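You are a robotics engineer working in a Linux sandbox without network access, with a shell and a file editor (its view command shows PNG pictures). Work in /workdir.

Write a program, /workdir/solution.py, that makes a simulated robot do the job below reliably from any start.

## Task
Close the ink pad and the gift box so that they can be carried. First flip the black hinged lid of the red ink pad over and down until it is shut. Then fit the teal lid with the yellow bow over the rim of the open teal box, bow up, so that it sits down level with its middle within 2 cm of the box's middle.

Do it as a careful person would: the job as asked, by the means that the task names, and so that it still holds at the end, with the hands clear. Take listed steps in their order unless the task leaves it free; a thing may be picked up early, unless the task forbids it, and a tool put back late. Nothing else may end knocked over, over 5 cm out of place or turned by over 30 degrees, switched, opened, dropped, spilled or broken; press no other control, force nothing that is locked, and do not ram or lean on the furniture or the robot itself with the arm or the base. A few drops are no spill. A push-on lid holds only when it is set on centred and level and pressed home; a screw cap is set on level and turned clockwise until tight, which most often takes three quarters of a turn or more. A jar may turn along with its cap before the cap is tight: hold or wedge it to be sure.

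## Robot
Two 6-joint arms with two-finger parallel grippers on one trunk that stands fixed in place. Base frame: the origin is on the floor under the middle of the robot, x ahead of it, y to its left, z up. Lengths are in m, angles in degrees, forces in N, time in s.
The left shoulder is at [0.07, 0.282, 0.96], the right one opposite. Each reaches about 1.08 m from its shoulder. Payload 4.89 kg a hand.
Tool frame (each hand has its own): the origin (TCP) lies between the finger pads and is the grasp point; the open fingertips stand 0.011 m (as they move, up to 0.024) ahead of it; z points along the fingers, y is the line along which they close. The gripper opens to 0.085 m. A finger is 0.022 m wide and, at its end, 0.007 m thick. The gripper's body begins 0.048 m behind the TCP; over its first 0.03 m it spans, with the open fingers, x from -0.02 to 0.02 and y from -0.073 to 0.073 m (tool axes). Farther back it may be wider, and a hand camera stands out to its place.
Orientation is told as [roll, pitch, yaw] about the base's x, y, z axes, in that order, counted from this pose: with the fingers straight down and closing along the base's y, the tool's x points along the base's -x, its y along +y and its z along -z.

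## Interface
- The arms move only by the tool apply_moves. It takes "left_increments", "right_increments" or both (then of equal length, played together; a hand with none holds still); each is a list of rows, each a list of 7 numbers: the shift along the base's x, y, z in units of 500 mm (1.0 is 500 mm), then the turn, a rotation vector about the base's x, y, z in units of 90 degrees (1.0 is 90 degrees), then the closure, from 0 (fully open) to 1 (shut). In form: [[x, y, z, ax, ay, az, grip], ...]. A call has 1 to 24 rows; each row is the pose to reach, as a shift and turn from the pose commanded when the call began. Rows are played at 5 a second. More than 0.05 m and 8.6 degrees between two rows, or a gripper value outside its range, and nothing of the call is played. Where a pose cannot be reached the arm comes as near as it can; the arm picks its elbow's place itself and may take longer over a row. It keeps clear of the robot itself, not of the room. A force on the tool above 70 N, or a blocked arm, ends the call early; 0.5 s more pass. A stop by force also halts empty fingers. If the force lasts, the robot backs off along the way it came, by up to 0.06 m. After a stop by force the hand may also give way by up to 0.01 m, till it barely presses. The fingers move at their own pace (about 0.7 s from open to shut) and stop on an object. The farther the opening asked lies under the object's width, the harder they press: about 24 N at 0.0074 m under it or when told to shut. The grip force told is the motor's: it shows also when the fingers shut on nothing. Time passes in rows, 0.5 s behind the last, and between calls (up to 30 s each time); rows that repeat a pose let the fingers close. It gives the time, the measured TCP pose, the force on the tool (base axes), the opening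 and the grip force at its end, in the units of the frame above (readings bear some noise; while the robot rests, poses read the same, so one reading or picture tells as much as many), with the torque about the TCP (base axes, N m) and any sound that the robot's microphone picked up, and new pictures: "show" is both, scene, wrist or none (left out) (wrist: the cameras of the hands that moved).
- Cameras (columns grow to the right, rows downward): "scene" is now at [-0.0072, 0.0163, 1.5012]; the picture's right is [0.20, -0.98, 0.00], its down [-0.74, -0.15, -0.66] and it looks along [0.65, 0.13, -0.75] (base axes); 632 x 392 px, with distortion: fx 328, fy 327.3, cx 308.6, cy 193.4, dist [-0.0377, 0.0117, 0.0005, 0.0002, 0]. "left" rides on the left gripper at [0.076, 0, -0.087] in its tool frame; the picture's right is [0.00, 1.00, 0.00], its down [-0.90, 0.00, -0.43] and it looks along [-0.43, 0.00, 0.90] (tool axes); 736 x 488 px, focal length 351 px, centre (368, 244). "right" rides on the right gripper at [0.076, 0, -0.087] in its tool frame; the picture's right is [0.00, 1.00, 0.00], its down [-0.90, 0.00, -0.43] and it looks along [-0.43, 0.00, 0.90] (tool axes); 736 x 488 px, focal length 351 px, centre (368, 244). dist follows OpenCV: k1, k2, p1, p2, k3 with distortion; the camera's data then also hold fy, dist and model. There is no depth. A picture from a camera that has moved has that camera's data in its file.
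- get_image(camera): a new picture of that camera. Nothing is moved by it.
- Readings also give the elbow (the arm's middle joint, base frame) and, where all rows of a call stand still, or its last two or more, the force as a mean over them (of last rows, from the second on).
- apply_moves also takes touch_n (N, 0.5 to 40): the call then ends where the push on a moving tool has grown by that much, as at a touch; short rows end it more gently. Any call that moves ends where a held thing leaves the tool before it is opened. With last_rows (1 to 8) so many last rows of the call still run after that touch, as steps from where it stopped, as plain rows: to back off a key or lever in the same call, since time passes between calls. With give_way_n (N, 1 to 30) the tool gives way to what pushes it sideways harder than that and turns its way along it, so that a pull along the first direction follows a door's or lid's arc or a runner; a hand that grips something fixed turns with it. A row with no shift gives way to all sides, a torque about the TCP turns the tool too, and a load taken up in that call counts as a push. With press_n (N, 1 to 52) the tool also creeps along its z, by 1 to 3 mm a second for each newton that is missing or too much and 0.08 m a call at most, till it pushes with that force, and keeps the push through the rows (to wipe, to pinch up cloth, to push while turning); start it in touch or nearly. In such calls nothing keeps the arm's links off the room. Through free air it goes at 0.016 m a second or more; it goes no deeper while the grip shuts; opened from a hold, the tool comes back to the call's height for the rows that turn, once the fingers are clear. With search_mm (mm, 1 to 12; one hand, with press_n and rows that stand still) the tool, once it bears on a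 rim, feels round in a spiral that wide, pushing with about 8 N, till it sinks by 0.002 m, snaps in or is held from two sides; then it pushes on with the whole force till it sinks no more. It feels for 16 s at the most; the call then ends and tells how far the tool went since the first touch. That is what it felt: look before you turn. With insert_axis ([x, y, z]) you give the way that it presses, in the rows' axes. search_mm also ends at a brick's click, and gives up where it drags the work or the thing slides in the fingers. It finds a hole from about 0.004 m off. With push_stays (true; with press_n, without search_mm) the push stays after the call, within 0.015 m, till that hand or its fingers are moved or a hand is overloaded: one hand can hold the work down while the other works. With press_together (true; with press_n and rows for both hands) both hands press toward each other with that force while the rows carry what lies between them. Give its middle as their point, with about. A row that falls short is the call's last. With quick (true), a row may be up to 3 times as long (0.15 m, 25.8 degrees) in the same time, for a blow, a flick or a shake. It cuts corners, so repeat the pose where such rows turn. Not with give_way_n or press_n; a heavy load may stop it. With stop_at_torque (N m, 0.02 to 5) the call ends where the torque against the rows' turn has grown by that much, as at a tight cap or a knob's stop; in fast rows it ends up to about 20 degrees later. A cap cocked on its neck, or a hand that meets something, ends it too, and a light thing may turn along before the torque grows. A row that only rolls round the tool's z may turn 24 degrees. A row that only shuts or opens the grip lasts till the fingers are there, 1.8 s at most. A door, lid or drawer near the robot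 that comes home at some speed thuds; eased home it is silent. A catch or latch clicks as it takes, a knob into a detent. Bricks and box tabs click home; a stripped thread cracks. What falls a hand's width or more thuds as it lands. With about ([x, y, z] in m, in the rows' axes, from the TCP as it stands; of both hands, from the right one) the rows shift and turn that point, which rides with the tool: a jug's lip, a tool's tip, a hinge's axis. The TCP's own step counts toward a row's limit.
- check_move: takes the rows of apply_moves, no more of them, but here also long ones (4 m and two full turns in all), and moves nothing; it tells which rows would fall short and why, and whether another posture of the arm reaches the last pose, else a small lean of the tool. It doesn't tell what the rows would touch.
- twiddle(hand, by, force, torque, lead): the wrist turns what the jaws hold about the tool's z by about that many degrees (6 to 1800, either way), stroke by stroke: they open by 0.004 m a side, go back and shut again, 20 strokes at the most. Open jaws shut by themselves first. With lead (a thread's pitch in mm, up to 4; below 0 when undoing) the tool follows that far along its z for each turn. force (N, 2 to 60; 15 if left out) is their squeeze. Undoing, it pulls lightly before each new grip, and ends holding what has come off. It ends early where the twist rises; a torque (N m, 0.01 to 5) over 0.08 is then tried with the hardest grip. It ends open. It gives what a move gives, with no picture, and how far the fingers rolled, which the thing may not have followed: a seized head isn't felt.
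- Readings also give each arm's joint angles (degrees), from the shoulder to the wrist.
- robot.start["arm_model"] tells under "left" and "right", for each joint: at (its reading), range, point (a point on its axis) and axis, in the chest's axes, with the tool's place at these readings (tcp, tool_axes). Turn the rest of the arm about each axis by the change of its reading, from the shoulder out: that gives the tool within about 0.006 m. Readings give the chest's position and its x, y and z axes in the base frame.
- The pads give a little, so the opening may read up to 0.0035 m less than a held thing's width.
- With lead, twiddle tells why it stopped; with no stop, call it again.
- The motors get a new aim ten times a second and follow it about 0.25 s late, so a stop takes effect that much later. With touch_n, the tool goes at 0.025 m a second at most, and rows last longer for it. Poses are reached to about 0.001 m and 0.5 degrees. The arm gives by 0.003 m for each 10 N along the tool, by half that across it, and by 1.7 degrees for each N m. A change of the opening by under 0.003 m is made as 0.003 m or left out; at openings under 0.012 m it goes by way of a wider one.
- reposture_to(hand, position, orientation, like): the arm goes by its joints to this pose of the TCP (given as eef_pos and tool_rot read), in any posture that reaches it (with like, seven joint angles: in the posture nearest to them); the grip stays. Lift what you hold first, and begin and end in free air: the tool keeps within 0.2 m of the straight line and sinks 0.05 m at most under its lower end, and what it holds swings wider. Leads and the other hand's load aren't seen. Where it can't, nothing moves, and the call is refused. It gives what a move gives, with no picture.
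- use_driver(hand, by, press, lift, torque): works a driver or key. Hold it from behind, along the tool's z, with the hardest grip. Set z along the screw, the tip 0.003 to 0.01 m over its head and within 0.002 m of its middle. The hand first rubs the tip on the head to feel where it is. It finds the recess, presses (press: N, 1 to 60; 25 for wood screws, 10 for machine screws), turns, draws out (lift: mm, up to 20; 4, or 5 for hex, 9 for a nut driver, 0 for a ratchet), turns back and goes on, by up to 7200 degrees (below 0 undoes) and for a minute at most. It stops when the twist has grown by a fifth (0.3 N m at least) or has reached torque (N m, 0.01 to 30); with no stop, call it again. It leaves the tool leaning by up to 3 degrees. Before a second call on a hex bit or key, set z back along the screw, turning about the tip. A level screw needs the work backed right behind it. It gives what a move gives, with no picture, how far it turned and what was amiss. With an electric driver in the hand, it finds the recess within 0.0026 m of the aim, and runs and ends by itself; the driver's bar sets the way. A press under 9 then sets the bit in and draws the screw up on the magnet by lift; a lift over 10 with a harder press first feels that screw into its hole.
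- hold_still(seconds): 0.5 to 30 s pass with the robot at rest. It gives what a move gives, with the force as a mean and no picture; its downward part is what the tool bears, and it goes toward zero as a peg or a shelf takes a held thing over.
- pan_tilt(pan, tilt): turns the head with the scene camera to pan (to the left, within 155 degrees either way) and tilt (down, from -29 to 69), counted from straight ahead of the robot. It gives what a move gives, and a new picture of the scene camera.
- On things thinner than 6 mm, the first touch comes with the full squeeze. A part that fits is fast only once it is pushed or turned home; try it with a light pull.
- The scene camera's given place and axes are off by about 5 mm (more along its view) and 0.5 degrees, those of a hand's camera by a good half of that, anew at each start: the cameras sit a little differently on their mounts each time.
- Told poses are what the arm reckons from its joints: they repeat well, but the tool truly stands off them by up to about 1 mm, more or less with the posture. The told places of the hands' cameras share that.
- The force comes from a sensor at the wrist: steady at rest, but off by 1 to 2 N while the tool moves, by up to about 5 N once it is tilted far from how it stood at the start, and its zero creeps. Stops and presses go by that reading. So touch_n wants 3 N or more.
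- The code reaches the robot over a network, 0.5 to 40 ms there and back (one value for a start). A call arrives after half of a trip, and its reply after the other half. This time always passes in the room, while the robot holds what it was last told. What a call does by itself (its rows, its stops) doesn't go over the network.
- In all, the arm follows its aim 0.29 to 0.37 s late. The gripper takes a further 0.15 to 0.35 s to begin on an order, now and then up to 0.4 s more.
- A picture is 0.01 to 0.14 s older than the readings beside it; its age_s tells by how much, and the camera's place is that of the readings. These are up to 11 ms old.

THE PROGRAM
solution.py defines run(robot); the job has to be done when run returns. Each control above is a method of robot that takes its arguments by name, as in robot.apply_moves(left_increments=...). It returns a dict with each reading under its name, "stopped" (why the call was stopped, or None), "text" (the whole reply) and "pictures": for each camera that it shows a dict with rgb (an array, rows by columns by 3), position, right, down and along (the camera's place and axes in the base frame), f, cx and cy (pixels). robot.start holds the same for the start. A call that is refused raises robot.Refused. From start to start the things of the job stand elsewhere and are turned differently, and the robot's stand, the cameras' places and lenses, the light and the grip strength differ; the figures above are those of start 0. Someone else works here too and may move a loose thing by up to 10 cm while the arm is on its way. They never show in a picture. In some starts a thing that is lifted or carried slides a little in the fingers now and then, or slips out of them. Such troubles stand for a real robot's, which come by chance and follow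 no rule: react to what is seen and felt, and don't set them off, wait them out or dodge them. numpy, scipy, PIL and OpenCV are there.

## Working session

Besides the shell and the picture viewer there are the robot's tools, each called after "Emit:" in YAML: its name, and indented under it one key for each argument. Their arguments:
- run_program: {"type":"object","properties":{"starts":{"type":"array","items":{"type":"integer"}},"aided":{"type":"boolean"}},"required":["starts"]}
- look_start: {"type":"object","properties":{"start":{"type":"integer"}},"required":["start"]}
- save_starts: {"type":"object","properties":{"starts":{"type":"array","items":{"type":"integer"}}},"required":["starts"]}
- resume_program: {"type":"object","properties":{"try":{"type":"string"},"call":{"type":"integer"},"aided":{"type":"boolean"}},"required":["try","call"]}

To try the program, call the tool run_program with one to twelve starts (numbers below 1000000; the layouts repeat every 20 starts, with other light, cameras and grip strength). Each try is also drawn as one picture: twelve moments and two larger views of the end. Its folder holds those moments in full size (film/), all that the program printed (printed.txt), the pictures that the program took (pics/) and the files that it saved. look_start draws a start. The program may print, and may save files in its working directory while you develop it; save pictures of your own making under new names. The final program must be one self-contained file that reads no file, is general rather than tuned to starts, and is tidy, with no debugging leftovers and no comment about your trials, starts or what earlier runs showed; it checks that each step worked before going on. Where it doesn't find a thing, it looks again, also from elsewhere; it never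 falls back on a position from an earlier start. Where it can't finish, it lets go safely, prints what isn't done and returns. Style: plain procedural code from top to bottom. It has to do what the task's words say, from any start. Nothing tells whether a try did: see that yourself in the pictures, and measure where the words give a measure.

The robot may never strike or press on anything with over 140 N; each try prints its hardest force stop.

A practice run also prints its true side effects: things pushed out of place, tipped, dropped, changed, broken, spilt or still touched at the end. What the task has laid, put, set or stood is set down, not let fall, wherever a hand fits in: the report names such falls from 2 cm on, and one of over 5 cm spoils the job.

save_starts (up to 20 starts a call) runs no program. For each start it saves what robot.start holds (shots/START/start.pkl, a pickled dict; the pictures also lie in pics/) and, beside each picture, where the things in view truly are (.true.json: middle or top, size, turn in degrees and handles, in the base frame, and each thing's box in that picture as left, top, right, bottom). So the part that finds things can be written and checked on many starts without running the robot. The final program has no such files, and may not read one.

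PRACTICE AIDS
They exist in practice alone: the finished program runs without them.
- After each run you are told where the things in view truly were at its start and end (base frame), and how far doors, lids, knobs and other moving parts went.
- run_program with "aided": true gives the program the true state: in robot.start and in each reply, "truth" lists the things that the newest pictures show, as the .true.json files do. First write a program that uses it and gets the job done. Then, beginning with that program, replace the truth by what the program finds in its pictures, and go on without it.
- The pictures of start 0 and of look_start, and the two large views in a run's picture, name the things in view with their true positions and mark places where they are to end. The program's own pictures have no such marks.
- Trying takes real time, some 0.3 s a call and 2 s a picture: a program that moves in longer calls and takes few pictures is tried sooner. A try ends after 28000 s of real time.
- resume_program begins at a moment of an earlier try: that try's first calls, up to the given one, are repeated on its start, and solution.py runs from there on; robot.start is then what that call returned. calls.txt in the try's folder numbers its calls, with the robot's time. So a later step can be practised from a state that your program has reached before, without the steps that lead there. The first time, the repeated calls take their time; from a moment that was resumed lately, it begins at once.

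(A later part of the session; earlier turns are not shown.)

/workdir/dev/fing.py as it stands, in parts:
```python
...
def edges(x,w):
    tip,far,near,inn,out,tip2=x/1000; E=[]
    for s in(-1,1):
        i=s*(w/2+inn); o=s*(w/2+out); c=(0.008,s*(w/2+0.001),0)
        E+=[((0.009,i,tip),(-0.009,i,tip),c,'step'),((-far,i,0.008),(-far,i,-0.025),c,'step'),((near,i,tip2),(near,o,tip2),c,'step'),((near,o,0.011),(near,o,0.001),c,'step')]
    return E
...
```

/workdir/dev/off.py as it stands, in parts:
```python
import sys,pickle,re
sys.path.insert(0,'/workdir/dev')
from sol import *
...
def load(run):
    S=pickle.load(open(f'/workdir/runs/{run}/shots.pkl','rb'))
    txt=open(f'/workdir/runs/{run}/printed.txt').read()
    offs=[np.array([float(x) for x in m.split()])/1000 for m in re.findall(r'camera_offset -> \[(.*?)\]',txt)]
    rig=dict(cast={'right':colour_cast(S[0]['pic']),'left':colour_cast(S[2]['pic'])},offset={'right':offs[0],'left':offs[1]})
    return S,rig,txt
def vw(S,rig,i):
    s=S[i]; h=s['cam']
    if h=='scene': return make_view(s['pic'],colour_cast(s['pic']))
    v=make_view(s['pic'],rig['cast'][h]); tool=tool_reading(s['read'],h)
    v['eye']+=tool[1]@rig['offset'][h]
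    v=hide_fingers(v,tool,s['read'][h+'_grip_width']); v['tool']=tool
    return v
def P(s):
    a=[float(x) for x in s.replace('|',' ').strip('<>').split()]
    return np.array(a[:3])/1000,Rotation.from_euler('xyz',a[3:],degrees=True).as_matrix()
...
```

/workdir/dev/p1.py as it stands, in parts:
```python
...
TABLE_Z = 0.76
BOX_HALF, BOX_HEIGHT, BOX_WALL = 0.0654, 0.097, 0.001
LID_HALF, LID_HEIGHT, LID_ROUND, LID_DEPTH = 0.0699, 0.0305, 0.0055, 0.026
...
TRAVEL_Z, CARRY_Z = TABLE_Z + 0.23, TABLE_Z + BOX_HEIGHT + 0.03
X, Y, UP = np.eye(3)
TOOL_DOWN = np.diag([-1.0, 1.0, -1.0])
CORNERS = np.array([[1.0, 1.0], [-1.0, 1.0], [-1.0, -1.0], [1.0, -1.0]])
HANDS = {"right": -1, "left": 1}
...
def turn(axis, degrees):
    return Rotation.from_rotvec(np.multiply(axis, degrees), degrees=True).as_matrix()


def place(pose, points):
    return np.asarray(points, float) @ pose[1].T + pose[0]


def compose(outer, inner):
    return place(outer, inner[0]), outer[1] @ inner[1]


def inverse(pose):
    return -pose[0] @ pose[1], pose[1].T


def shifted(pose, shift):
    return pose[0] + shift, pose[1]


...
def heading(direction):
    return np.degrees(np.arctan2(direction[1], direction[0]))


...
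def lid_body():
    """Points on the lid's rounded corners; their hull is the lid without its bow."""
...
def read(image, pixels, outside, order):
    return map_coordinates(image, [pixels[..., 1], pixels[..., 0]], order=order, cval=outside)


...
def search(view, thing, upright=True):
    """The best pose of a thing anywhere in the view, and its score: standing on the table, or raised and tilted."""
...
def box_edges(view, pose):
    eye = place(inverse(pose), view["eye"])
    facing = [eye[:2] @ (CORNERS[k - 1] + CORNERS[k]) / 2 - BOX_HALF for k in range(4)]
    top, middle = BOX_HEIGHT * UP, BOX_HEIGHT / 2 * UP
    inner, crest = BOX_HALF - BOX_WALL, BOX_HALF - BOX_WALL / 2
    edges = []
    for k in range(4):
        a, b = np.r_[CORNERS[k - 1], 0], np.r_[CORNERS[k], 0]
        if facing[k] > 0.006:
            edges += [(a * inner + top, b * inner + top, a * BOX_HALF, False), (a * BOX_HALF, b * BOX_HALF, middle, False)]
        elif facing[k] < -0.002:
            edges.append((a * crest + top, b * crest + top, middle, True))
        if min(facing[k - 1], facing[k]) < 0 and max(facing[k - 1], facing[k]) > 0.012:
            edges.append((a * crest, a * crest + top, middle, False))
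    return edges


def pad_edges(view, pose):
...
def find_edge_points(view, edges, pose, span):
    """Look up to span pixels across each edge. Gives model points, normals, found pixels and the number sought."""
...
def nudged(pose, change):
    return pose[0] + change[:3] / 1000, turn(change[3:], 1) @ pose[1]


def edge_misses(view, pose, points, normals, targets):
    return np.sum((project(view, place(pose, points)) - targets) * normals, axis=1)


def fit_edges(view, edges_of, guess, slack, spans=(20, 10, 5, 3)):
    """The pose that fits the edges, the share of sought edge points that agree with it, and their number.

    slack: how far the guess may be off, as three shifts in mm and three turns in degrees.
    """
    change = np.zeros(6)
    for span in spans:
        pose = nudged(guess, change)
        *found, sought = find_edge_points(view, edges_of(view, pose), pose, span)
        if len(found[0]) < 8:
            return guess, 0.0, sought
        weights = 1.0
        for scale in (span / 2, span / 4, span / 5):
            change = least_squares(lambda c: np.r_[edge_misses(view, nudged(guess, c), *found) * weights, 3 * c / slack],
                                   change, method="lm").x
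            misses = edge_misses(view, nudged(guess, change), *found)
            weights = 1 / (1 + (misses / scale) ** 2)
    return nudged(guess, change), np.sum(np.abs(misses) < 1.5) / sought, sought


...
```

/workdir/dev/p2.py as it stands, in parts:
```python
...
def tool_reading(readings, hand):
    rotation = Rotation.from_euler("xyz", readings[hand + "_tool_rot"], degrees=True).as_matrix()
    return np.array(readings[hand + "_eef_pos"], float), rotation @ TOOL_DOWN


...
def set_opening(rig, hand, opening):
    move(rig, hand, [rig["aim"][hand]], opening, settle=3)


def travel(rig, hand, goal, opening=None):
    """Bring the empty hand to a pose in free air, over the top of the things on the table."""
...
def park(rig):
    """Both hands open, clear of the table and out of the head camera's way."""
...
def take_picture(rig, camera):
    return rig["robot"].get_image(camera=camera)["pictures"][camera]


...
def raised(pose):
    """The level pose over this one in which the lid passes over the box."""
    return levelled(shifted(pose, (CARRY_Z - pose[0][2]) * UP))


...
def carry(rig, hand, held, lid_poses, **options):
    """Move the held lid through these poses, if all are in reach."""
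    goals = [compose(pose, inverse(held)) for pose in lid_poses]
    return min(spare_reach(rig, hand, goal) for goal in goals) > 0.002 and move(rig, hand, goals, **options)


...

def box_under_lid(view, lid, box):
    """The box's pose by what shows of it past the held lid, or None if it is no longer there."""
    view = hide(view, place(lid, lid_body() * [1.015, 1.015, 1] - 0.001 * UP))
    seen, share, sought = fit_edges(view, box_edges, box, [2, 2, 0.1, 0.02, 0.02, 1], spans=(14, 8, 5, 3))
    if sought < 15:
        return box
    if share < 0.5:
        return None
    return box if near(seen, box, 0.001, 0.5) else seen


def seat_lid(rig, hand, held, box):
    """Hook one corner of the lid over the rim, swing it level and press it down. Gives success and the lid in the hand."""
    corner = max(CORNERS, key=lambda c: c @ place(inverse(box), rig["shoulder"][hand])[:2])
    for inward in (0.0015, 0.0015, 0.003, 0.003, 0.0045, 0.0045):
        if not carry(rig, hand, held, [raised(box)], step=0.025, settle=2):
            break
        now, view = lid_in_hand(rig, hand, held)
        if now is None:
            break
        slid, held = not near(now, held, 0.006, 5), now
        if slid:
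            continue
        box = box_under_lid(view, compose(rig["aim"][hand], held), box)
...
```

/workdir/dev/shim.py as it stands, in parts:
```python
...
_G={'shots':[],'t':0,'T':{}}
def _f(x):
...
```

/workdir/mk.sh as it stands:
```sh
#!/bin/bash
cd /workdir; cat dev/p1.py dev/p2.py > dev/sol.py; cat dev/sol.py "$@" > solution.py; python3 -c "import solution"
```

View /tmp/a.png

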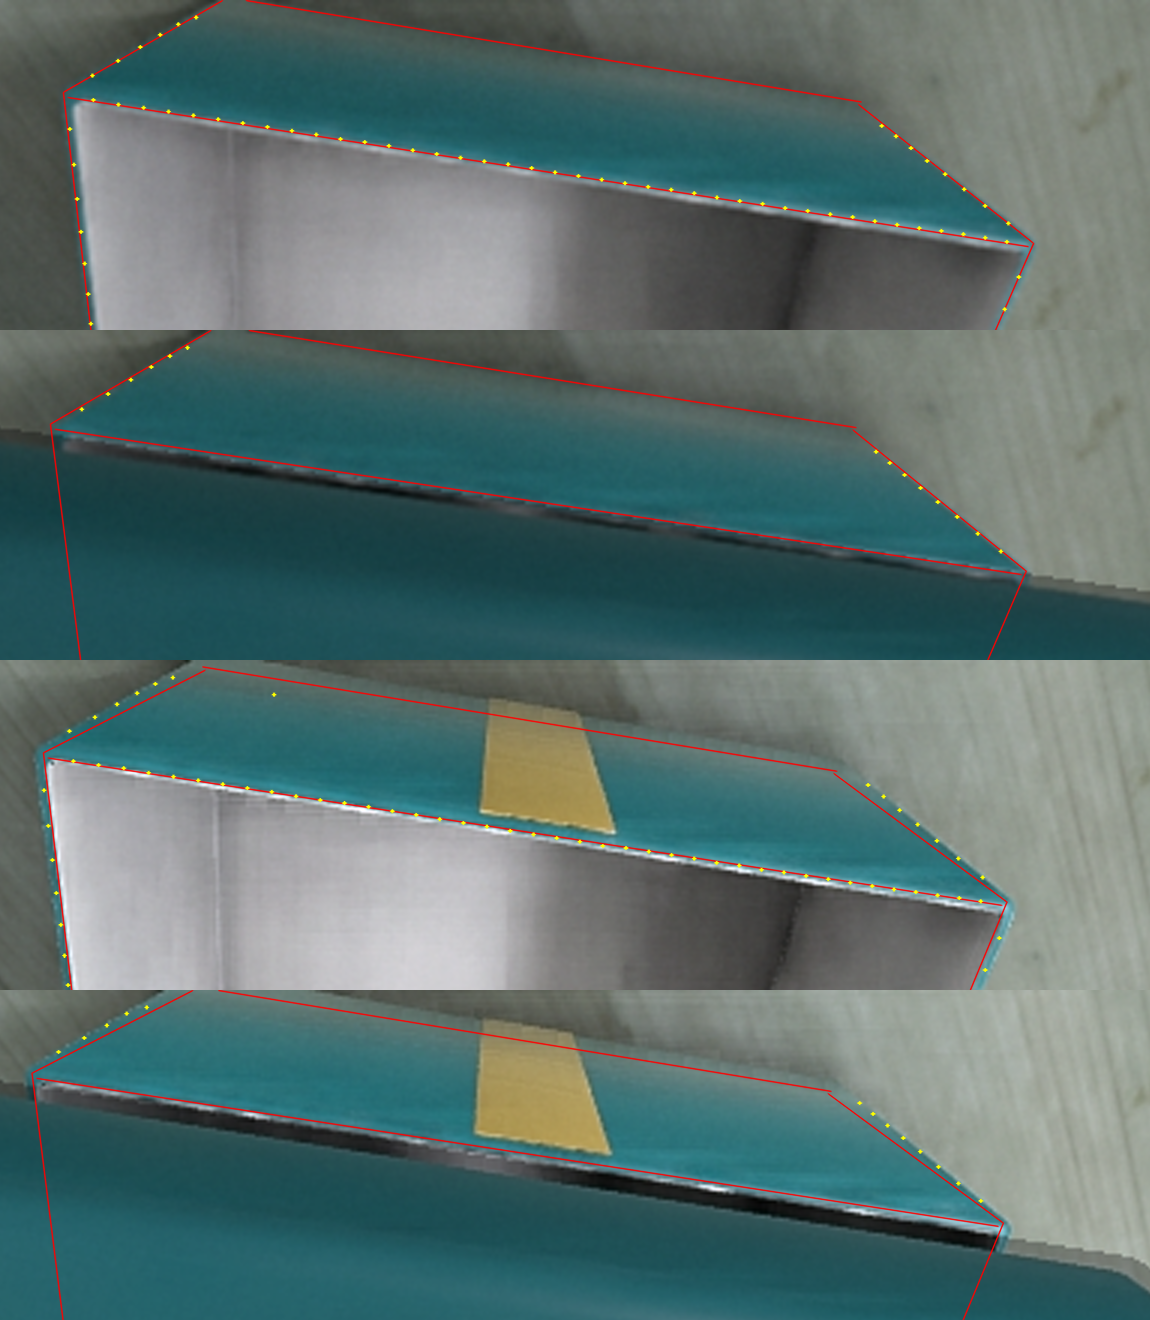

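```bash
cd /workdir; cat > ev.py <<'E'
import sys,glob,re,os,ast
import numpy as np
for pat in sys.argv[1:]:
  for d in sorted(glob.glob(f'runs/{pat}*'),key=lambda x:int(re.findall(r'start(\d+)',x)[0])):
    L=[l.rstrip() for l in open(d+'/printed.txt') if l.strip()]
    ev=[]; last={}; held=None; holding=False
    for l in L:
        t=l[:5].strip()
        for n,v in re.findall(r'TRUE (box lid|gift box|ink pad) (\(\[.*?\))',l):
            v=ast.literal_eval(v)
            if n in last and not (n=='box lid' and holding):
                dd=np.linalg.norm(np.subtract(v[0],last[n][0]))
                if dd>0.008: ev.append(f'{t}:{n}->{v}')
            last[n]=v
        if 'left the tool' in l: ev.append(t+':SLIPOUT'+re.findall(r'\[\((\[.*?\])',l)[0]); holding=False
        if 'take_lid ->' in l:
            holding='None' not in l; held=None
            if not holding: ev.append(t+':takeFAIL')
        m=re.search(r'lid_in_hand -> \(<(.*?)>',l)
        if m:
            h=np.array([float(x) for x in m.group(1).replace('|',' ').split()])
            if held is not None and holding and (np.linalg.norm((h-held)[:3])>4.5 or np.linalg.norm((h-held)[3:])>2.5): ev.append(f'{t}:slide{np.round(h-held)}')
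            held=h
        for k in ('lid_in_hand -> (None','box_under_lid -> None','survey_box -> None','flip_flap -> False','seat_lid -> (False','set_lid_aside','REFUSED','Traceback'):
            if k in l: ev.append(t+':'+k)
        if re.search(r'close_in_on_lid \w+ -> None',l): ev.append(t+':closeFAIL')
        if 'STOP' in l and 'left the tool' not in l and float(t)>42: ev.append(t+':touch')
    print(d[5:],L[-1][:8],' '.join(ev)[:int(os.environ.get('N',520))])
E
python3 ev.py 008 009
```

```text
008_start0 Done: th 56.4:box lid->([0.833, -0.25, 0.786], 11.0, 0) 81.9:touch
008_start2 Done: th 67.5:SLIPOUT[0.8019, -0.1016, 0.9457] 67.5:seat_lid -> (False 79.4:box lid->([0.8, -0.139, 0.786], 43.0, 0) 104.2:slide[-2.  0.  7. -1. -4. -1.]
009_start1 Done: th 58.1:box lid->([0.829, -0.309, 0.786], -81.0, 0) 84.0:touch
009_start3 Done: th 
009_start4 Done: th 79.2:touch
009_start5 Done: th 73.5:slide[ 4.  0. -4.  2.  6.  1.] 84.5:touch
009_start6 Done: th 58.8:box lid->([0.82, -0.214, 0.786], -27.0, 0) 84.7:touch
009_start7 Done: th 69.6:box_under_lid -> None 69.6:seat_lid -> (False 78.4:touch 78.4:set_lid_aside 115.4:box_under_lid -> None 115.4:seat_lid -> (False 124.0:touch 124.0:set_lid_aside 165.5:box_under_lid -> None 165.5:seat_lid -> (False 174.3:touch 174.3:set_lid_aside 211.2:box_under_lid -> None 211.2:seat_lid -> (False 220.2:touch 220.2:set_lid_aside 257.2:box_under_lid -> None 257.2:seat_lid -> (False 266.3:touch 266.3:set_lid_aside 312.6:touch
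009_start8 Done: th 61.4:box lid->([0.815, -0.182, 0.786], -89.0, 0) 78.8:SLIPOUT[0.8146, -0.1769, 0.945] 78.8:box lid->([0.834, -0.225, 0.786], -90.0, 0) 78.8:lid_in_hand -> (None
009_start9 Done: th 73.8:box_under_lid -> None 73.8:seat_lid -> (False 83.4:touch 83.4:set_lid_aside 125.2:box_under_lid -> None 125.2:seat_lid -> (False 134.7:touch 134.7:set_lid_aside 172.1:box_under_lid -> None 172.1:seat_lid -> (False 181.1:touch 181.1:set_lid_aside 218.4:box_under_lid -> None 218.4:seat_lid -> (False 227.5:touch 227.5:set_lid_aside 265.5:box_under_lid -> None 265.5:seat_lid -> (False 274.9:touch 274.9:set_lid_aside 322.3:touch
009_start10 Done: th 66.8:SLIPOUT[0.8432, -0.1438, 0.9449] 66.8:lid_in_hand -> (None
009_start11 Not done 70.7:box_under_lid -> None 70.7:seat_lid -> (False 80.1:touch 80.1:set_lid_aside 122.8:box_under_lid -> None 122.8:seat_lid -> (False 131.8:touch 131.8:set_lid_aside 169.6:box_under_lid -> None 169.6:seat_lid -> (False 178.5:touch 178.5:set_lid_aside 216.3:box_under_lid -> None 216.3:seat_lid -> (False 225.2:touch 225.2:set_lid_aside 263.1:box_under_lid -> None 263.1:seat_lid -> (False 272.5:touch 272.5:set_lid_aside 310.6:box_under_lid -> None 310.6:seat_lid -> (False 320.1:touch 320.1:set_lid_aside 358.3:box_unde
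009_start12 Done: th 76.8:touch
009_start17 Done: th 57.4:box lid->([0.836, -0.205, 0.786], -156.0, 0) 73.2:slide[ 2. -1. -3.  2.  5. -2.] 84.2:touch
```

```bash
cd /workdir; cat > /tmp/t.py <<'E'
import sys,glob; sys.path.insert(0,'/workdir/dev')
from off import *
M=pickle.load(open('/workdir/dev/mounts.pkl','rb'))
print(list(M.items())[0])
for d in sorted(glob.glob('/workdir/runs/009*')):
    run=d.split('/')[-1]; st=int(run.split('start')[1])
    S,rig,txt=load(run)
    L=txt.split('\n'); k=[i for i,l in enumerate(L) if 'survey_box -> <' in l][0]
    i=int(L[k-2].split()[2]); box=P(L[k].split('->')[1].strip())
    v=vw(S,rig,i); tr=[t for s in S[:i+1] for t in s['truth'] if t['name']=='gift box'][-1]
    o=''
    for e in box_edges(v,box):
        pts,n,t,s=find_edge_points(v,[e],box,6)
        m=edge_misses(v,box,pts,n,t)
        kind='L' if e[3] else 'V' if e[0][2]!=e[1][2] else 'F' if e[0][2]==0 else 'R'
        o+=' %s%d/%d:%.1f'%(kind,len(m),s,np.median(m) if len(m) else 0)
    print(st,'rel',round((tr['yaw']-heading(box[1]@X))/90)%4,np.round((box[0]-tr['centre']+[0,0,0.048])*1000,1),o)
    print('      ',[ (np.round(rig['offset'][h]*1000,1),np.round(M[(st,h)],4)) for h in ('right',) if (st,h) in M])
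print(tr)
E
python3 /tmp/t.py
```

```text
(('14', 'left'), array([-0.22450175, -2.14677818, -3.42403585, -0.10167179, -0.02196778,
        0.0348809 ]))
1 rel 0 [-0.2 -0.4 -0.3]  L26/26:0.0 L29/29:0.0 R40/40:0.3 F17/17:0.7 V9/9:0.7 L31/31:0.0 V4/4:1.2
       []
10 rel 1 [ 1.8 -0.8 -0.7]  L25/25:0.0 L27/27:0.0 R40/40:0.3 F0/0:0.0 V11/11:0.8 L29/29:0.0 V2/2:0.3
       []
11 rel 0 [-0.5 -0.2 -1.6]  L23/25:0.5 L28/28:0.0 R40/40:-0.5 F0/22:0.0 V8/9:-0.2 L30/30:-0.3 V6/6:0.1
       []
12 rel 2 [ 0.8  0.4 -0.9]  L25/25:-0.7 L29/29:0.2 R40/40:0.3 F1/2:2.2 V10/10:2.4 L31/31:0.2 V1/1:1.0
       []
17 rel 0 [ 0.4 -0.5 -0. ]  L25/25:0.2 L27/27:-0.2 R39/39:0.0 F24/26:0.0 V9/9:0.5 L28/28:0.0 V7/7:0.2
       []
3 rel 1 [ 2.   1.3 -0.8]  L13/26:-0.5 L29/29:0.2 R40/40:0.5 F18/23:2.3 V9/9:1.7 L31/31:0.0 V6/6:0.9
       []
4 rel 2 [ 0.  -0.4 -0.5]  L25/25:0.0 L28/28:0.0 R39/39:0.5 F24/24:1.5 V9/9:1.2 L29/29:0.3 V6/7:1.5
       []
5 rel 1 [ 2.9  0.6 -1.1]  L25/25:-1.0 L29/29:0.5 R39/39:-0.2 F0/0:0.0 V8/8:3.3 L31/31:0.2 V0/0:0.0
       []
6 rel 0 [ 0.2 -0.1 -0.9]  L5/25:0.0 L28/28:0.0 R40/40:0.0 F18/27:1.0 V9/9:0.5 L29/29:0.0 V7/7:0.5
       []
7 rel 1 [ 0.3  1.6 -1. ]  L25/25:-1.2 L28/28:0.6 R40/40:0.1 F0/24:0.0 V7/8:3.0 L30/30:0.5 V6/7:2.9
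       []
8 rel 2 [ 1.6 -0.4 -0.6]  L26/26:-0.2 L29/29:0.3 R40/40:0.5 F21/22:2.2 V9/9:1.3 L31/31:0.2 V5/5:1.5
       []
9 rel 0 [-0.6  1.4 -0.5]  L25/25:0.3 L28/28:0.3 R39/39:0.0 F0/26:0.0 V7/8:0.0 L29/29:0.0 V6/7:1.0
       []
{'name': 'gift box', 'centre': [0.792, 0.051, 0.808], 'size': [0.131, 0.131, 0.097], 'yaw': 56.0, 'tilt': 0, 'foot_top_z': [0.76, 0.857]}
```

```bash
cd /workdir; cat > /tmp/t.py <<'E'
import sys,glob; sys.path.insert(0,'/workdir/dev')
from off import *
M=pickle.load(open('/workdir/dev/mounts.pkl','rb'))
for d in sorted(glob.glob('/workdir/runs/009*')):
    run=d.split('/')[-1]; st=(run.split('start')[1])
    S,rig,txt=load(run)
    sz={t['name']:t['size'] for s in S[:14] for t in s['truth'] if t['name'] in ('gift box','box lid')}
    L=txt.split('\n'); k=[i for i,l in enumerate(L) if 'survey_box -> <' in l][0]
    i=int(L[k-2].split()[2]); box=P(L[k].split('->')[1].strip())
    v=vw(S,rig,i)
    E=box_edges(v,box); FF=[(e,find_edge_points(v,[e],box,6)[:3]) for e in E]
    def res(c):
        r=[]
        for e,(pts,n,t) in FF:
            if not len(pts): continue
            kind=0 if e[3] else 1 if e[0][2]!=e[1][2] else 1 if e[0][2]==0 else 2
            half=np.abs(e[0][0]); sc=(c[6+kind]/1000)/half
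            r+=list(edge_misses(v,nudged(box,c[:6]),pts*[sc,sc,1],n,t))
        return np.r_[r,c[3:5]*20,(box[0][2]*1000+c[2]-760)*50]
    c=least_squares(res,[0]*6+[65,65,65],loss='soft_l1',f_scale=0.5).x
    print(st,sz.values(),np.round(c[6:],1),[np.round(rig['offset'][h]*1000-M[(st,h)][:3],1) for h in HANDS if (st,h) in M])
E
python3 /tmp/t.py
```

```text
1 dict_values([[0.139, 0.139, 0.052], [0.131, 0.131, 0.097]]) [64.8 65.1 64.1] [array([-8.5,  1.3, -1.3]), array([-3. , -1.7,  1.8])]
10 dict_values([[0.139, 0.139, 0.052], [0.131, 0.131, 0.097]]) [64.6 64.6 63.8] [array([4.2, 5.8, 4.2]), array([1.5, 3.5, 4. ])]
11 dict_values([[0.139, 0.139, 0.052], [0.131, 0.131, 0.097]]) [64.2 64.5 64.3] []
12 dict_values([[0.139, 0.139, 0.052], [0.131, 0.131, 0.097]]) [64.7 64.6 63.3] []
17 dict_values([[0.139, 0.139, 0.052], [0.131, 0.131, 0.097]]) [64.9 65.1 64.4] [array([3.4, 1.4, 1.4]), array([ 0.4, -0.8,  0.6])]
3 dict_values([[0.139, 0.139, 0.052], [0.131, 0.131, 0.097]]) [64.6 64.6 63.7] []
4 dict_values([[0.139, 0.139, 0.052], [0.131, 0.131, 0.097]]) [64.8 65.  64.1] []
5 dict_values([[0.139, 0.139, 0.052], [0.131, 0.131, 0.097]]) [64.6 64.4 63. ] []
6 dict_values([[0.139, 0.139, 0.052], [0.131, 0.131, 0.097]]) [64.5 63.7 62.4] []
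7 dict_values([[0.139, 0.139, 0.052], [0.131, 0.131, 0.097]]) [64.8 64.3 62.6] []
8 dict_values([[0.139, 0.139, 0.052], [0.131, 0.131, 0.097]]) [64.8 65.  64.3] []
9 dict_values([[0.139, 0.139, 0.052], [0.131, 0.131, 0.097]]) [64.7 64.9 64.3] [array([ 0.6, -2.7,  0.1]), array([ 3.6, -0.1, -0.4])]
```

```bash
cd /workdir; python3 - <<'E'
import re
p=open('dev/p1.py').read()
p=p.replace('''        if facing[k] > 0.006:
            edges += [(a * inner + top, b * inner + top, a * BOX_HALF, False), (a * BOX_HALF, b * BOX_HALF, middle, False)]
        elif facing[k] < -0.002:
            edges.append((a * crest + top, b * crest + top, middle, True))
        if min(facing[k - 1], facing[k]) < 0 and max(facing[k - 1], facing[k]) > 0.012:
            edges.append((a * crest, a * crest + top, middle, False))
''','''        if facing[k] > 0.006:
            edges.append((a * inner + top, b * inner + top, a * BOX_HALF, False))
        elif facing[k] < -0.002:
            edges.append((a * crest + top, b * crest + top, middle, True))
        if facing[k] > 0.3 * eye[2]:
            edges.append((a * BOX_HALF, b * BOX_HALF, middle, False))
        if min(facing[k - 1], facing[k]) < 0 and max(facing[k - 1], facing[k]) > 0.1 * eye[2]:
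            edges.append((a * BOX_HALF + 0.2 * top, a * BOX_HALF + top, middle, False))
''')
p=p.replace("BOX_HALF, BOX_HEIGHT, BOX_WALL = 0.0654, 0.097, 0.001","BOX_HALF, BOX_HEIGHT, BOX_WALL = 0.0654, 0.097, 0.0015")
p=p.replace("np.sum(np.abs(misses) < 1.5) / sought, sought","np.sum(np.abs(misses) < span / 2) / sought, sought")
p=p.replace('''TOOL_DOWN = np.diag''','''CAMERA = np.array([0.076, 0.0, -0.087])
TOOL_DOWN = np.diag''')
open('dev/p1.py','w').write(p)
p=open('dev/p2.py').read()
p=p.replace('''def box_under_lid(view, lid, box):''','''def peeking(box, held):
    """The lid's pose over the box in which the hand's camera sees the box's near rim past it."""
    over, eye, body = raised(box), place(inverse(held), CAMERA), lid_body()
    rim_z = box[0][2] + BOX_HEIGHT - CARRY_Z
    hidden = eye + (body - eye) * (rim_z - eye[2]) / (body[:, 2:] - eye[2])
    return shifted(over, over[1] @ X * (0.009 - BOX_HALF - hidden[:, 0].min()))


def box_under_lid(view, lid, box):''')
p=p.replace("spans=(14, 8, 5, 3))","spans=(14, 8, 5))")
p=p.replace("if not carry(rig, hand, held, [raised(box)], step=0.025, settle=2):","if not carry(rig, hand, held, [peeking(box, held)], step=0.025, settle=2):")
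open('dev/p2.py','w').write(p)
E
cat > dev/drop.py <<'E'

# ---- development: let the lid go on the way, to try the recovery
_seat=seat_lid; _rs=np.random.default_rng(); _nd=[0]
def seat_lid(rig,hand,held,box):
    _nd[0]+=1
    if _nd[0]>4: return _seat(rig,hand,held,box)
    now=compose(rig['aim'][hand],held); d=now[0][:2]-box[0][:2]
    if np.linalg.norm(d)<0.1: d=np.array([_rs.normal()*0.3,-1])
    r=_rs.uniform(0.03,0.14); d=d/np.linalg.norm(d)*r
    pose=(raised(box)[0]+np.r_[d,0], turn(UP,_rs.uniform(-1,1)*r*250)@raised(box)[1])
    carry(rig,hand,held,[pose],step=0.025)
    print('%5.1f'%_G['t'],'DROPTEST r=%.3f'%r,_f(pose))
    set_opening(rig,hand,0.04)
    return False,held
E
sed -i "s/if 'left the tool' in l:/if 'DROPTEST' in l: ev.append('\\\\n   '+t+':DROP'+l.split()[2]); holding=False\n        if 'left the tool' in l:/" ev.py
./mk.sh dev/shim.py dev/drop.py
```

```text
(no output)
```

Emit:
run_program:
  starts: [7,11,13,14,15,16,18,19]
  aided: true

```text
start 7: the program ran to its end; ended at 83 s after 46 calls; force stops 0; side effects: none; picture: runs/010_start7/film.png
truly, at the start (base frame, m): ink pad lid middle [0.898, 0.24, 0.803], turned to 100.3 degrees (shut 0.0, open 180.0); box lid middle [0.789, -0.217, 0.786], turned 159.0 degrees; gift box middle [0.847, 0.009, 0.808], turned 140.0 degrees; ink pad middle [0.852, 0.24, 0.766], turned -90.0 degrees
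truly, at the end (base frame, m): ink pad lid middle [0.85, 0.24, 0.773], turned to -0.0 degrees (shut 0.0, open 180.0); box lid middle [0.82, -0.104, 0.828], turned -107.0 degrees; gift box middle [0.847, 0.009, 0.808], turned 140.0 degrees
truly, parts that move: ink pad lid turns from 0 (shut) to 180 (open) degrees: 100.3 at the start, -0 to 100.3 on the way, -0 at the end; orange envelope end turns from 0 (shut) to 70 (open) degrees: -0.6 at the start, -0.6 to -0.6 on the way, -0.6 at the end; orange envelope end turns from 0 (shut) to 70 (open) degrees: 0.1 at the start, 0.1 to 0.1 on the way, 0.1 at the end; orange envelope flap turns from 0 (shut) to 178 (open) degrees: -0 at the start, -0 to -0 on the way, -0 at the end; orange envelope end turns from 0 (shut) to 70 (open) degrees: -0.6 at the start, -0.6 to -0.6 on the way, -0.6 at the end; green envelope end turns from 0 (shut) to 70 (open) degrees: 0.1 at the start, 0.1 to 0.1 on the way, 0.1 at the end; green envelope end turns from 0 (shut) to 70 (open) degrees: -0.6 at the start, -0.6 to -0.6 on the way, -0.6 at the end

start 11: the program ran to its end; ended at 83 s after 46 calls; force stops 0; side effects: none; picture: runs/010_start11/film.png
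truly, at the start (base frame, m): ink pad lid middle [0.898, 0.19, 0.803], turned to 100.3 degrees (shut 0.0, open 180.0); box lid middle [0.84, -0.253, 0.786], turned -136.0 degrees; gift box middle [0.838, 0.015, 0.808], turned 50.0 degrees; ink pad middle [0.852, 0.19, 0.766], turned -90.0 degrees; craft glue bottle middle [0.978, 0.285, 0.772], turned -20.0 degrees
truly, at the end (base frame, m): ink pad lid middle [0.85, 0.19, 0.773], turned to -0.0 degrees (shut 0.0, open 180.0); box lid middle [0.816, -0.109, 0.828], turned -112.0 degrees; gift box middle [0.838, 0.015, 0.808], turned 50.0 degrees
truly, parts that move: ink pad lid turns from 0 (shut) to 180 (open) degrees: 100.3 at the start, -0 to 100.3 on the way, -0 at the end; orange envelope end turns from 0 (shut) to 70 (open) degrees: -0.6 at the start, -0.6 to -0.6 on the way, -0.6 at the end; orange envelope end turns from 0 (shut) to 70 (open) degrees: 0.1 at the start, 0.1 to 0.1 on the way, 0.1 at the end; orange envelope end turns from 0 (shut) to 70 (open) degrees: -0.6 at the start, -0.6 to -0.6 on the way, -0.6 at the end; orange envelope flap turns from 0 (shut) to 178 (open) degrees: -0 at the start, -0 to -0 on the way, -0 at the end; green envelope end turns from 0 (shut) to 70 (open) degrees: 0.1 at the start, 0.1 to 0.1 on the way, 0.1 at the end; green envelope end turns from 0 (shut) to 70 (open) degrees: -0.6 at the start, -0.6 to -0.6 on the way, -0.6 at the end

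start 13: the program ran to its end; ended at 90 s after 50 calls; force stops 0; side effects: gift box lid was dropped, not set down; picture: runs/010_start13/film.png
truly, at the start (base frame, m): ink pad lid middle [0.898, 0.19, 0.803], turned to 100.3 degrees (shut 0.0, open 180.0); box lid middle [0.799, -0.225, 0.786], turned -60.0 degrees; gift box middle [0.84, -0.022, 0.808], turned 138.0 degrees; ink pad middle [0.852, 0.19, 0.766], turned -90.0 degrees
truly, at the end (base frame, m): ink pad lid middle [0.85, 0.19, 0.773], turned to -0.0 degrees (shut 0.0, open 180.0); box lid middle [0.857, -0.137, 0.84], turned 47.0 degrees; gift box middle [0.84, -0.022, 0.808], turned 138.0 degrees
truly, parts that move: ink pad lid turns from 0 (shut) to 180 (open) degrees: 100.3 at the start, -0 to 100.3 on the way, -0 at the end; orange envelope end turns from 0 (shut) to 70 (open) degrees: -0.6 at the start, -0.6 to -0.6 on the way, -0.6 at the end; orange envelope end turns from 0 (shut) to 70 (open) degrees: 0.1 at the start, 0.1 to 0.1 on the way, 0.1 at the end; orange envelope end turns from 0 (shut) to 70 (open) degrees: -0.6 at the start, -0.6 to -0.6 on the way, -0.6 at the end; orange envelope flap turns from 0 (shut) to 178 (open) degrees: -0 at the start, -0 to -0 on the way, -0 at the end; green envelope end turns from 0 (shut) to 70 (open) degrees: 0.1 at the start, 0.1 to 0.1 on the way, 0.1 at the end; green envelope end turns from 0 (shut) to 70 (open) degrees: -0.6 at the start, -0.6 to -0.6 on the way, -0.6 at the end

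start 14: the program ran to its end; ended at 99 s after 54 calls; force stops 0; side effects: gift box lid was dropped, not set down; picture: runs/010_start14/film.png
truly, at the start (base frame, m): ink pad lid middle [0.848, 0.14, 0.803], turned to 100.3 degrees (shut 0.0, open 180.0); box lid middle [0.788, -0.325, 0.786], turned -72.0 degrees; gift box middle [0.694, -0.072, 0.808], turned -15.0 degrees; ink pad middle [0.802, 0.14, 0.766], turned -90.0 degrees
truly, at the end (base frame, m): ink pad lid middle [0.8, 0.14, 0.773], turned to -0.0 degrees (shut 0.0, open 180.0); box lid middle [0.753, -0.183, 0.828], turned 15.0 degrees; gift box middle [0.694, -0.072, 0.808], turned -15.0 degrees
truly, parts that move: ink pad lid turns from 0 (shut) to 180 (open) degrees: 100.3 at the start, -0 to 100.3 on the way, -0 at the end; orange envelope end turns from 0 (shut) to 70 (open) degrees: -0.6 at the start, -0.6 to -0.6 on the way, -0.6 at the end; orange envelope end turns from 0 (shut) to 70 (open) degrees: 0.1 at the start, 0.1 to 0.1 on the way, 0.1 at the end; orange envelope flap turns from 0 (shut) to 178 (open) degrees: -0 at the start, -0 to -0 on the way, -0 at the end; orange envelope end turns from 0 (shut) to 70 (open) degrees: -0.6 at the start, -0.6 to -0.6 on the way, -0.6 at the end; green envelope end turns from 0 (shut) to 70 (open) degrees: 0.1 at the start, 0.1 to 0.1 on the way, 0.1 at the end; green envelope end turns from 0 (shut) to 70 (open) degrees: 0.1 at the start, 0.1 to 0.1 on the way, 0.1 at the end; green envelope end turns from 0 (shut) to 70 (open) degrees: -0.6 at the start, -0.6 to -0.6 on the way, -0.6 at the end

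start 15: the program ran to its end; ended at 81 s after 46 calls; force stops 0; side effects: gift box lid was dropped, not set down; picture: runs/010_start15/film.png
truly, at the start (base frame, m): ink pad lid middle [0.898, 0.19, 0.803], turned to 100.3 degrees (shut 0.0, open 180.0); box lid middle [0.874, -0.24, 0.786], turned -152.0 degrees; gift box middle [0.826, 0.003, 0.808], turned -135.0 degrees; ink pad middle [0.852, 0.19, 0.766], turned -90.0 degrees
truly, at the end (base frame, m): ink pad lid middle [0.85, 0.19, 0.773], turned to -0.0 degrees (shut 0.0, open 180.0); box lid middle [0.876, -0.111, 0.828], turned -147.0 degrees; gift box middle [0.826, 0.003, 0.808], turned -135.0 degrees
truly, parts that move: ink pad lid turns from 0 (shut) to 180 (open) degrees: 100.3 at the start, -0 to 100.3 on the way, -0 at the end; orange envelope end turns from 0 (shut) to 70 (open) degrees: -0.6 at the start, -0.6 to -0.6 on the way, -0.6 at the end; orange envelope end turns from 0 (shut) to 70 (open) degrees: 0.1 at the start, 0.1 to 0.1 on the way, 0.1 at the end; orange envelope end turns from 0 (shut) to 70 (open) degrees: -0.6 at the start, -0.6 to -0.6 on the way, -0.6 at the end; orange envelope flap turns from 0 (shut) to 178 (open) degrees: -0 at the start, -0 to -0 on the way, -0 at the end; green envelope end turns from 0 (shut) to 70 (open) degrees: 0.1 at the start, 0.1 to 0.1 on the way, 0.1 at the end; green envelope end turns from 0 (shut) to 70 (open) degrees: 0.1 at the start, 0.1 to 0.1 on the way, 0.1 at the end; green envelope end turns from 0 (shut) to 70 (open) degrees: -0.6 at the start, -0.6 to -0.6 on the way, -0.6 at the end

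start 16: the program ran to its end; ended at 81 s after 46 calls; force stops 0; side effects: gift box lid was dropped, not set down; picture: runs/010_start16/film.png
truly, at the start (base frame, m): ink pad lid middle [0.898, 0.19, 0.803], turned to 100.3 degrees (shut 0.0, open 180.0); box lid middle [0.875, -0.27, 0.786], turned 2.0 degrees; gift box middle [0.833, 0.011, 0.808], turned -113.0 degrees; green envelope end middle [0.996, -0.229, 0.76], turned to 0.1 degrees (shut 0.0, open 70.0); ink pad middle [0.852, 0.19, 0.766], turned -90.0 degrees
truly, at the end (base frame, m): ink pad lid middle [0.85, 0.19, 0.773], turned to -0.0 degrees (shut 0.0, open 180.0); box lid middle [0.822, -0.097, 0.828], turned -4.0 degrees; gift box middle [0.833, 0.011, 0.808], turned -113.0 degrees
truly, parts that move: ink pad lid turns from 0 (shut) to 180 (open) degrees: 100.3 at the start, -0 to 100.3 on the way, -0 at the end; green envelope end turns from 0 (shut) to 70 (open) degrees: 0.1 at the start, 0.1 to 0.1 on the way, 0.1 at the end; orange envelope end turns from 0 (shut) to 70 (open) degrees: -0.6 at the start, -0.6 to -0.6 on the way, -0.6 at the end; orange envelope end turns from 0 (shut) to 70 (open) degrees: 0.1 at the start, 0.1 to 0.1 on the way, 0.1 at the end; orange envelope end turns from 0 (shut) to 70 (open) degrees: -0.6 at the start, -0.6 to -0.6 on the way, -0.6 at the end; orange envelope flap turns from 0 (shut) to 178 (open) degrees: -0 at the start, -0 to -0 on the way, -0 at the end; green envelope end turns from 0 (shut) to 70 (open) degrees: 0.1 at the start, 0.1 to 0.1 on the way, 0.1 at the end; green envelope end turns from 0 (shut) to 70 (open) degrees: -0.6 at the start, -0.6 to -0.6 on the way, -0.6 at the end

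start 18: the program ran to its end; ended at 80 s after 46 calls; force stops 0; side effects: gift box lid was dropped, not set down; picture: runs/010_start18/film.png
truly, at the start (base frame, m): ink pad lid middle [0.848, 0.24, 0.803], turned to 100.3 degrees (shut 0.0, open 180.0); box lid middle [0.78, -0.224, 0.786], turned 42.0 degrees; gift box middle [0.729, -0.015, 0.808], turned 9.0 degrees; ink pad middle [0.802, 0.24, 0.766], turned -90.0 degrees
truly, at the end (base frame, m): ink pad lid middle [0.8, 0.24, 0.773], turned to -0.0 degrees (shut 0.0, open 180.0); box lid middle [0.781, -0.217, 0.786], turned 15.0 degrees; gift box middle [0.729, -0.015, 0.808], turned 9.0 degrees
truly, parts that move: ink pad lid turns from 0 (shut) to 180 (open) degrees: 100.3 at the start, -0 to 100.3 on the way, -0 at the end; orange envelope end turns from 0 (shut) to 70 (open) degrees: -0.6 at the start, -0.6 to -0.6 on the way, -0.6 at the end; orange envelope end turns from 0 (shut) to 70 (open) degrees: 0.1 at the start, 0.1 to 0.1 on the way, 0.1 at the end; orange envelope flap turns from 0 (shut) to 178 (open) degrees: -0 at the start, -0 to -0 on the way, -0 at the end; orange envelope end turns from 0 (shut) to 70 (open) degrees: -0.6 at the start, -0.6 to -0.6 on the way, -0.6 at the end; green envelope end turns from 0 (shut) to 70 (open) degrees: 0.1 at the start, 0.1 to 0.1 on the way, 0.1 at the end; green envelope end turns from 0 (shut) to 70 (open) degrees: 0.1 at the start, 0.1 to 0.1 on the way, 0.1 at the end; green envelope end turns from 0 (shut) to 70 (open) degrees: -0.6 at the start, -0.6 to -0.6 on the way, -0.6 at the end

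start 19: the program ran to its end; ended at 84 s after 46 calls; force stops 0; side effects: gift box lid on the floor; gift box lid was dropped, not set down; picture: runs/010_start19/film.png
truly, at the start (base frame, m): ink pad lid middle [0.848, 0.19, 0.803], turned to 100.3 degrees (shut 0.0, open 180.0); box lid middle [0.685, -0.149, 0.786], turned 89.0 degrees; gift box middle [0.874, -0.055, 0.808], turned 17.0 degrees; green envelope end middle [0.946, -0.229, 0.76], turned to 0.1 degrees (shut 0.0, open 70.0); ink pad middle [0.802, 0.19, 0.766], turned -90.0 degrees; gift envelope middle [1.02, -0.225, 0.76], turned 3.0 degrees
truly, at the end (base frame, m): ink pad lid middle [0.8, 0.19, 0.773], turned to -0.0 degrees (shut 0.0, open 180.0); box lid middle [0.526, -0.146, 0.026], turned 15.0 degrees; gift box middle [0.874, -0.055, 0.808], turned 17.0 degrees
truly, parts that move: ink pad lid turns from 0 (shut) to 180 (open) degrees: 100.3 at the start, -0 to 100.3 on the way, -0 at the end; green envelope end turns from 0 (shut) to 70 (open) degrees: 0.1 at the start, 0.1 to 0.1 on the way, 0.1 at the end; orange envelope end turns from 0 (shut) to 70 (open) degrees: -0.6 at the start, -0.6 to -0.6 on the way, -0.6 at the end; orange envelope end turns from 0 (shut) to 70 (open) degrees: 0.1 at the start, 0.1 to 0.1 on the way, 0.1 at the end; orange envelope flap turns from 0 (shut) to 178 (open) degrees: -0 at the start, -0 to -0 on the way, -0 at the end; orange envelope end turns from 0 (shut) to 70 (open) degrees: -0.6 at the start, -0.6 to -0.6 on the way, -0.6 at the end; green envelope end turns from 0 (shut) to 70 (open) degrees: 0.1 at the start, 0.1 to 0.1 on the way, 0.1 at the end; green envelope end turns from 0 (shut) to 70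 (open) degrees: -0.6 at the start, -0.6 to -0.6 on the way, -0.6 at the end
```

```bash
cd /workdir; N=1200 python3 ev.py 010; tail -qn 3010 runs/010*/printed.txt | grep -v '^$' | grep -v '^ *[0-9]'
```

```text
010_start7 Not done 
   69.6:DROPr=0.105 83.2:box lid->([0.82, -0.104, 0.828], -107.0, 45)
010_start11 Not done 
   69.2:DROPr=0.106 82.8:box lid->([0.816, -0.109, 0.828], -112.0, 45)
010_start13 Not done 59.8:box lid->([0.865, -0.229, 0.786], -59.0, 0) 
   76.2:DROPr=0.033 89.7:box lid->([0.857, -0.137, 0.84], 47.0, 40)
010_start14 Not done 57.9:box lid->([0.819, -0.243, 0.786], -70.0, 0) 
   74.1:DROPr=0.075 87.3:box lid->([0.753, -0.183, 0.828], 15.0, 45) 92.8:closeFAIL
010_start15 Not done 
   67.5:DROPr=0.048 81.1:box lid->([0.876, -0.111, 0.828], -147.0, 45)
010_start16 Not done 
   67.8:DROPr=0.062 81.5:box lid->([0.822, -0.097, 0.828], -4.0, 47)
010_start18 Not done 
   66.8:DROPr=0.068 80.1:box lid->([0.781, -0.217, 0.786], 15.0, 180)
010_start19 Not done 
   70.0:DROPr=0.069 83.5:box lid->([0.526, -0.146, 0.026], 15.0, 0)
The lid is not on the box yet; looking again.
No hand can get at the lid's bow.
Not done: the ink pad is shut, but the lid is not on the gift box.
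The lid is not on the box yet; looking again.
No hand can get at the lid's bow.
Not done: the ink pad is shut, but the lid is not on the gift box.
No hand can get at the lid's bow.
Not done: the ink pad is shut, but the lid is not on the gift box.
The lid is not on the box yet; looking again.
No hand can get at the lid's bow.
Not done: the ink pad is shut, but the lid is not on the gift box.
The lid is not on the box yet; looking again.
No hand can get at the lid's bow.
Not done: the ink pad is shut, but the lid is not on the gift box.
The lid is not on the box yet; looking again.
No hand can get at the lid's bow.
Not done: the ink pad is shut, but the lid is not on the gift box.
   SOUND thud
The lid is not on the box yet; looking again.
No hand can get at the lid's bow.
Not done: the ink pad is shut, but the lid is not on the gift box.
The lid is not on the box yet; looking again.
No hand can get at the lid's bow.
Not done: the ink pad is shut, but the lid is not on the gift box.
```

```bash
cd /workdir; for s in 7 11 13 14 15 16 18 19; do grep -A12 DROPTEST runs/010_start$s/printed.txt | grep -E 'DROP|search|SOUND' | cut -c1-120; done; python3 - <<'E'
import pickle
from PIL import Image
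W=Image.new('RGB',(1600,720))
for k,s in enumerate((7,11,13,14,15,16,18,19)):
    S=[x for x in pickle.load(open(f'/workdir/runs/010_start{s}/shots.pkl','rb')) if x['cam']=='scene']
    W.paste(Image.fromarray(S[3]['pic']['rgb']).crop((240,130,400,274)).resize((400,360),Image.LANCZOS),(400*(k%4),360*(k//4)))
W.save('/tmp/a.png')
E
```

```text
 69.6 DROPTEST r=0.105 <819.8 -92.6 887.0|0.0 0.0 71.3>
 83.2 search LID -> (<862.1 -87.1 760.0|0.0 0.0 76.5>,0.338)
 83.2 search LID -> (<755.5 74.2 787.4|-63.4 21.4 -111.6>,0.862)
 69.2 DROPTEST r=0.106 <838.8 -92.0 887.0|0.0 0.0 59.1>
 82.8 search LID -> (<866.0 -86.7 760.0|0.0 0.0 73.1>,0.37)
 82.8 search LID -> (<728.2 73.1 809.1|-62.7 27.3 -109.5>,0.824)
 76.2 DROPTEST r=0.033 <844.7 -54.5 887.0|0.0 0.0 51.6>
 89.7 search LID -> (<898.0 -134.2 760.0|0.0 0.0 84.8>,0.268)
 89.7 search LID -> (<712.7 29.7 817.9|-43.9 -54.8 -164.6>,0.829)
 74.1 DROPTEST r=0.075 <739.9 -134.2 887.0|0.0 0.0 -0.5>
 87.3 search LID -> (<824.1 -141.5 760.0|0.0 0.0 -27.5>,0.0755)
 87.3 search LID -> (<770.6 -109.5 774.4|-71.1 -49.7 -165.5>,0.87)
 92.8 search LID -> (<776.2 -187.7 760.0|0.0 0.0 6.5>,0.477)
 92.8 search LID -> (<736.7 -89.2 830.4|64.9 10.0 -163.6>,0.851)
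 99.4 search LID -> (<822.1 -142.0 760.0|0.0 0.0 -27.9>,0.0918)
 67.5 DROPTEST r=0.048 <836.4 -44.2 887.0|0.0 0.0 44.3>
 81.1 search LID -> (<831.4 11.4 760.0|0.0 0.0 42.1>,0.157)
 81.1 search LID -> (<743.3 -60.6 781.4|-67.0 -29.0 -65.3>,0.893)
 67.8 DROPTEST r=0.062 <840.9 -50.2 887.0|0.0 0.0 -26.7>
 81.5 search LID -> (<888.5 -102.9 760.0|0.0 0.0 125.5>,0.241)
 81.5 search LID -> (<766.0 46.1 757.1|-58.1 11.9 -101.0>,0.882)
 66.8 DROPTEST r=0.068 <745.9 -81.0 887.0|0.0 0.0 11.5>
 80.1 search LID -> (<804.5 -228.0 760.0|0.0 0.0 -75.3>,0.337)
 80.1 search LID -> (<686.1 -233.1 783.1|62.2 19.4 88.6>,0.873)
 70.0 DROPTEST r=0.069 <812.7 -86.1 887.0|0.0 0.0 12.3>
   SOUND thud
 83.5 search LID -> (<891.3 -63.7 760.0|0.0 0.0 13.2>,0.0585)
 83.5 search LID -> (<770.6 -84.1 783.0|58.6 9.8 97.5>,0.855)
```

View /tmp/a.png

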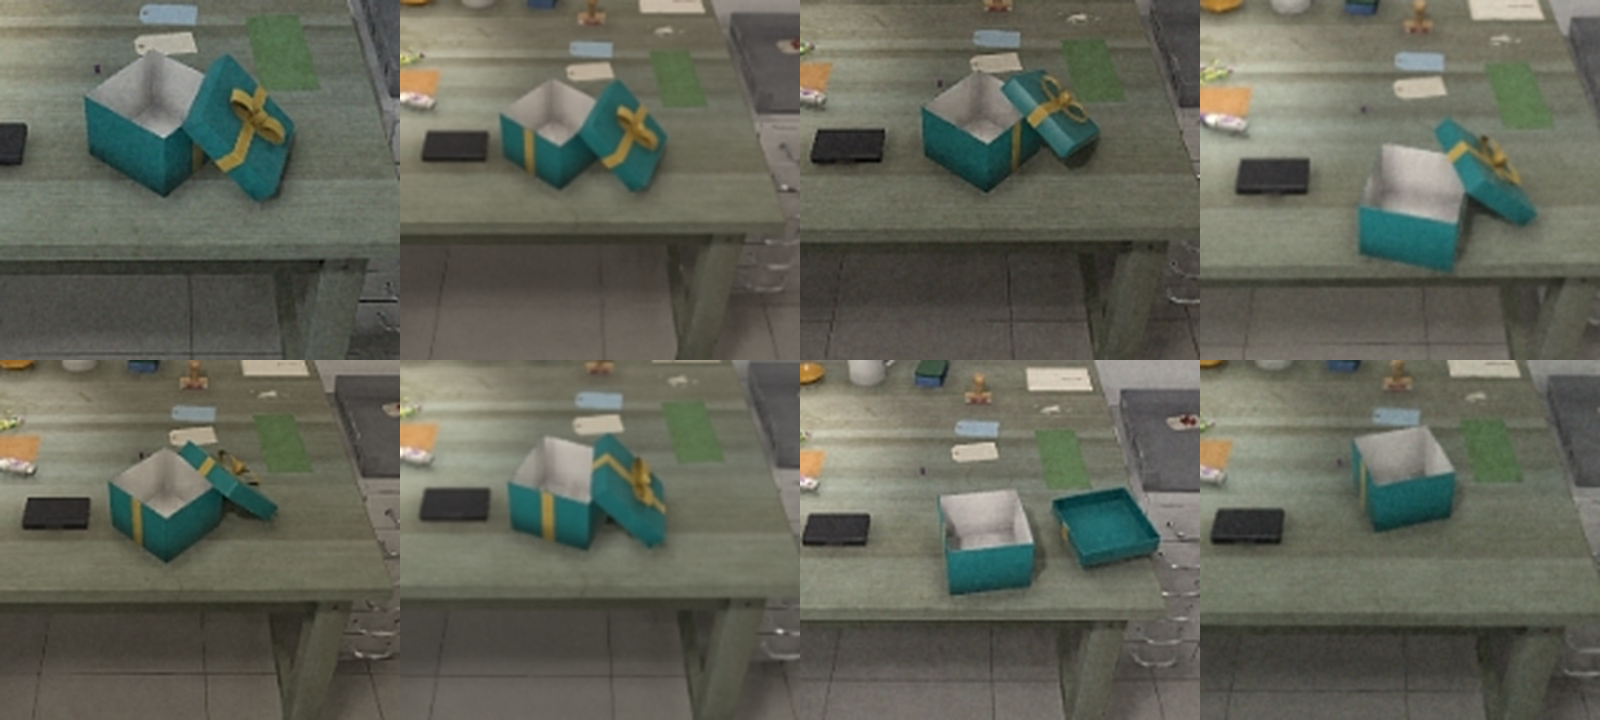

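```bash
cd /workdir; cat > dev/collect.py <<'E'

def _rig(robot):
    start=robot.start
    sh={h:np.array([0.07,0.282*s,0.96]) for h,s in HANDS.items()}
    return {"robot": robot,"readings": start,"shoulder": sh,"aim": {hand: tool_reading(start, hand) for hand in HANDS},
        "grip": {hand: 0.0 for hand in HANDS},"cast": {},"offset": {},"scene": None,"pad": None,"stood": []}
def _run(robot):
    rig=_rig(robot); print([k for k in robot.start])
    for hand,side in HANDS.items():
        for x,y in ((0.7,0.25),(0.85,0.25),(0.7,0)):
            travel(rig,hand,(np.array([x,y*side,TABLE_Z+0.3]),TOOL_DOWN)); take_picture(rig,hand)
        park(rig)
E
./mk.sh dev/shim.py dev/collect.py; python3 -c "
import pickle;s=pickle.load(open('shots/0/start.pkl','rb'));print(s['arm_model']['left']['point'][0],s['arm_model']['left']['range'])"; tail -qn1 runs/010_start{7,13,15,16,18}/calls.txt | cut -c1-60
```

```text
[0.06, 0.42, 0.0] [[-170.0, 170.0], [-95.0, 112.0], [0.0, 0.0], [2.0, 164.0], [-66.0, 273.0], [-170.0, 170.0], [-175.0, 175.0]]
46 83.2 s pan_tilt
50 89.7 s pan_tilt
46 81.1 s pan_tilt
46 81.5 s pan_tilt
46 80.1 s pan_tilt
```

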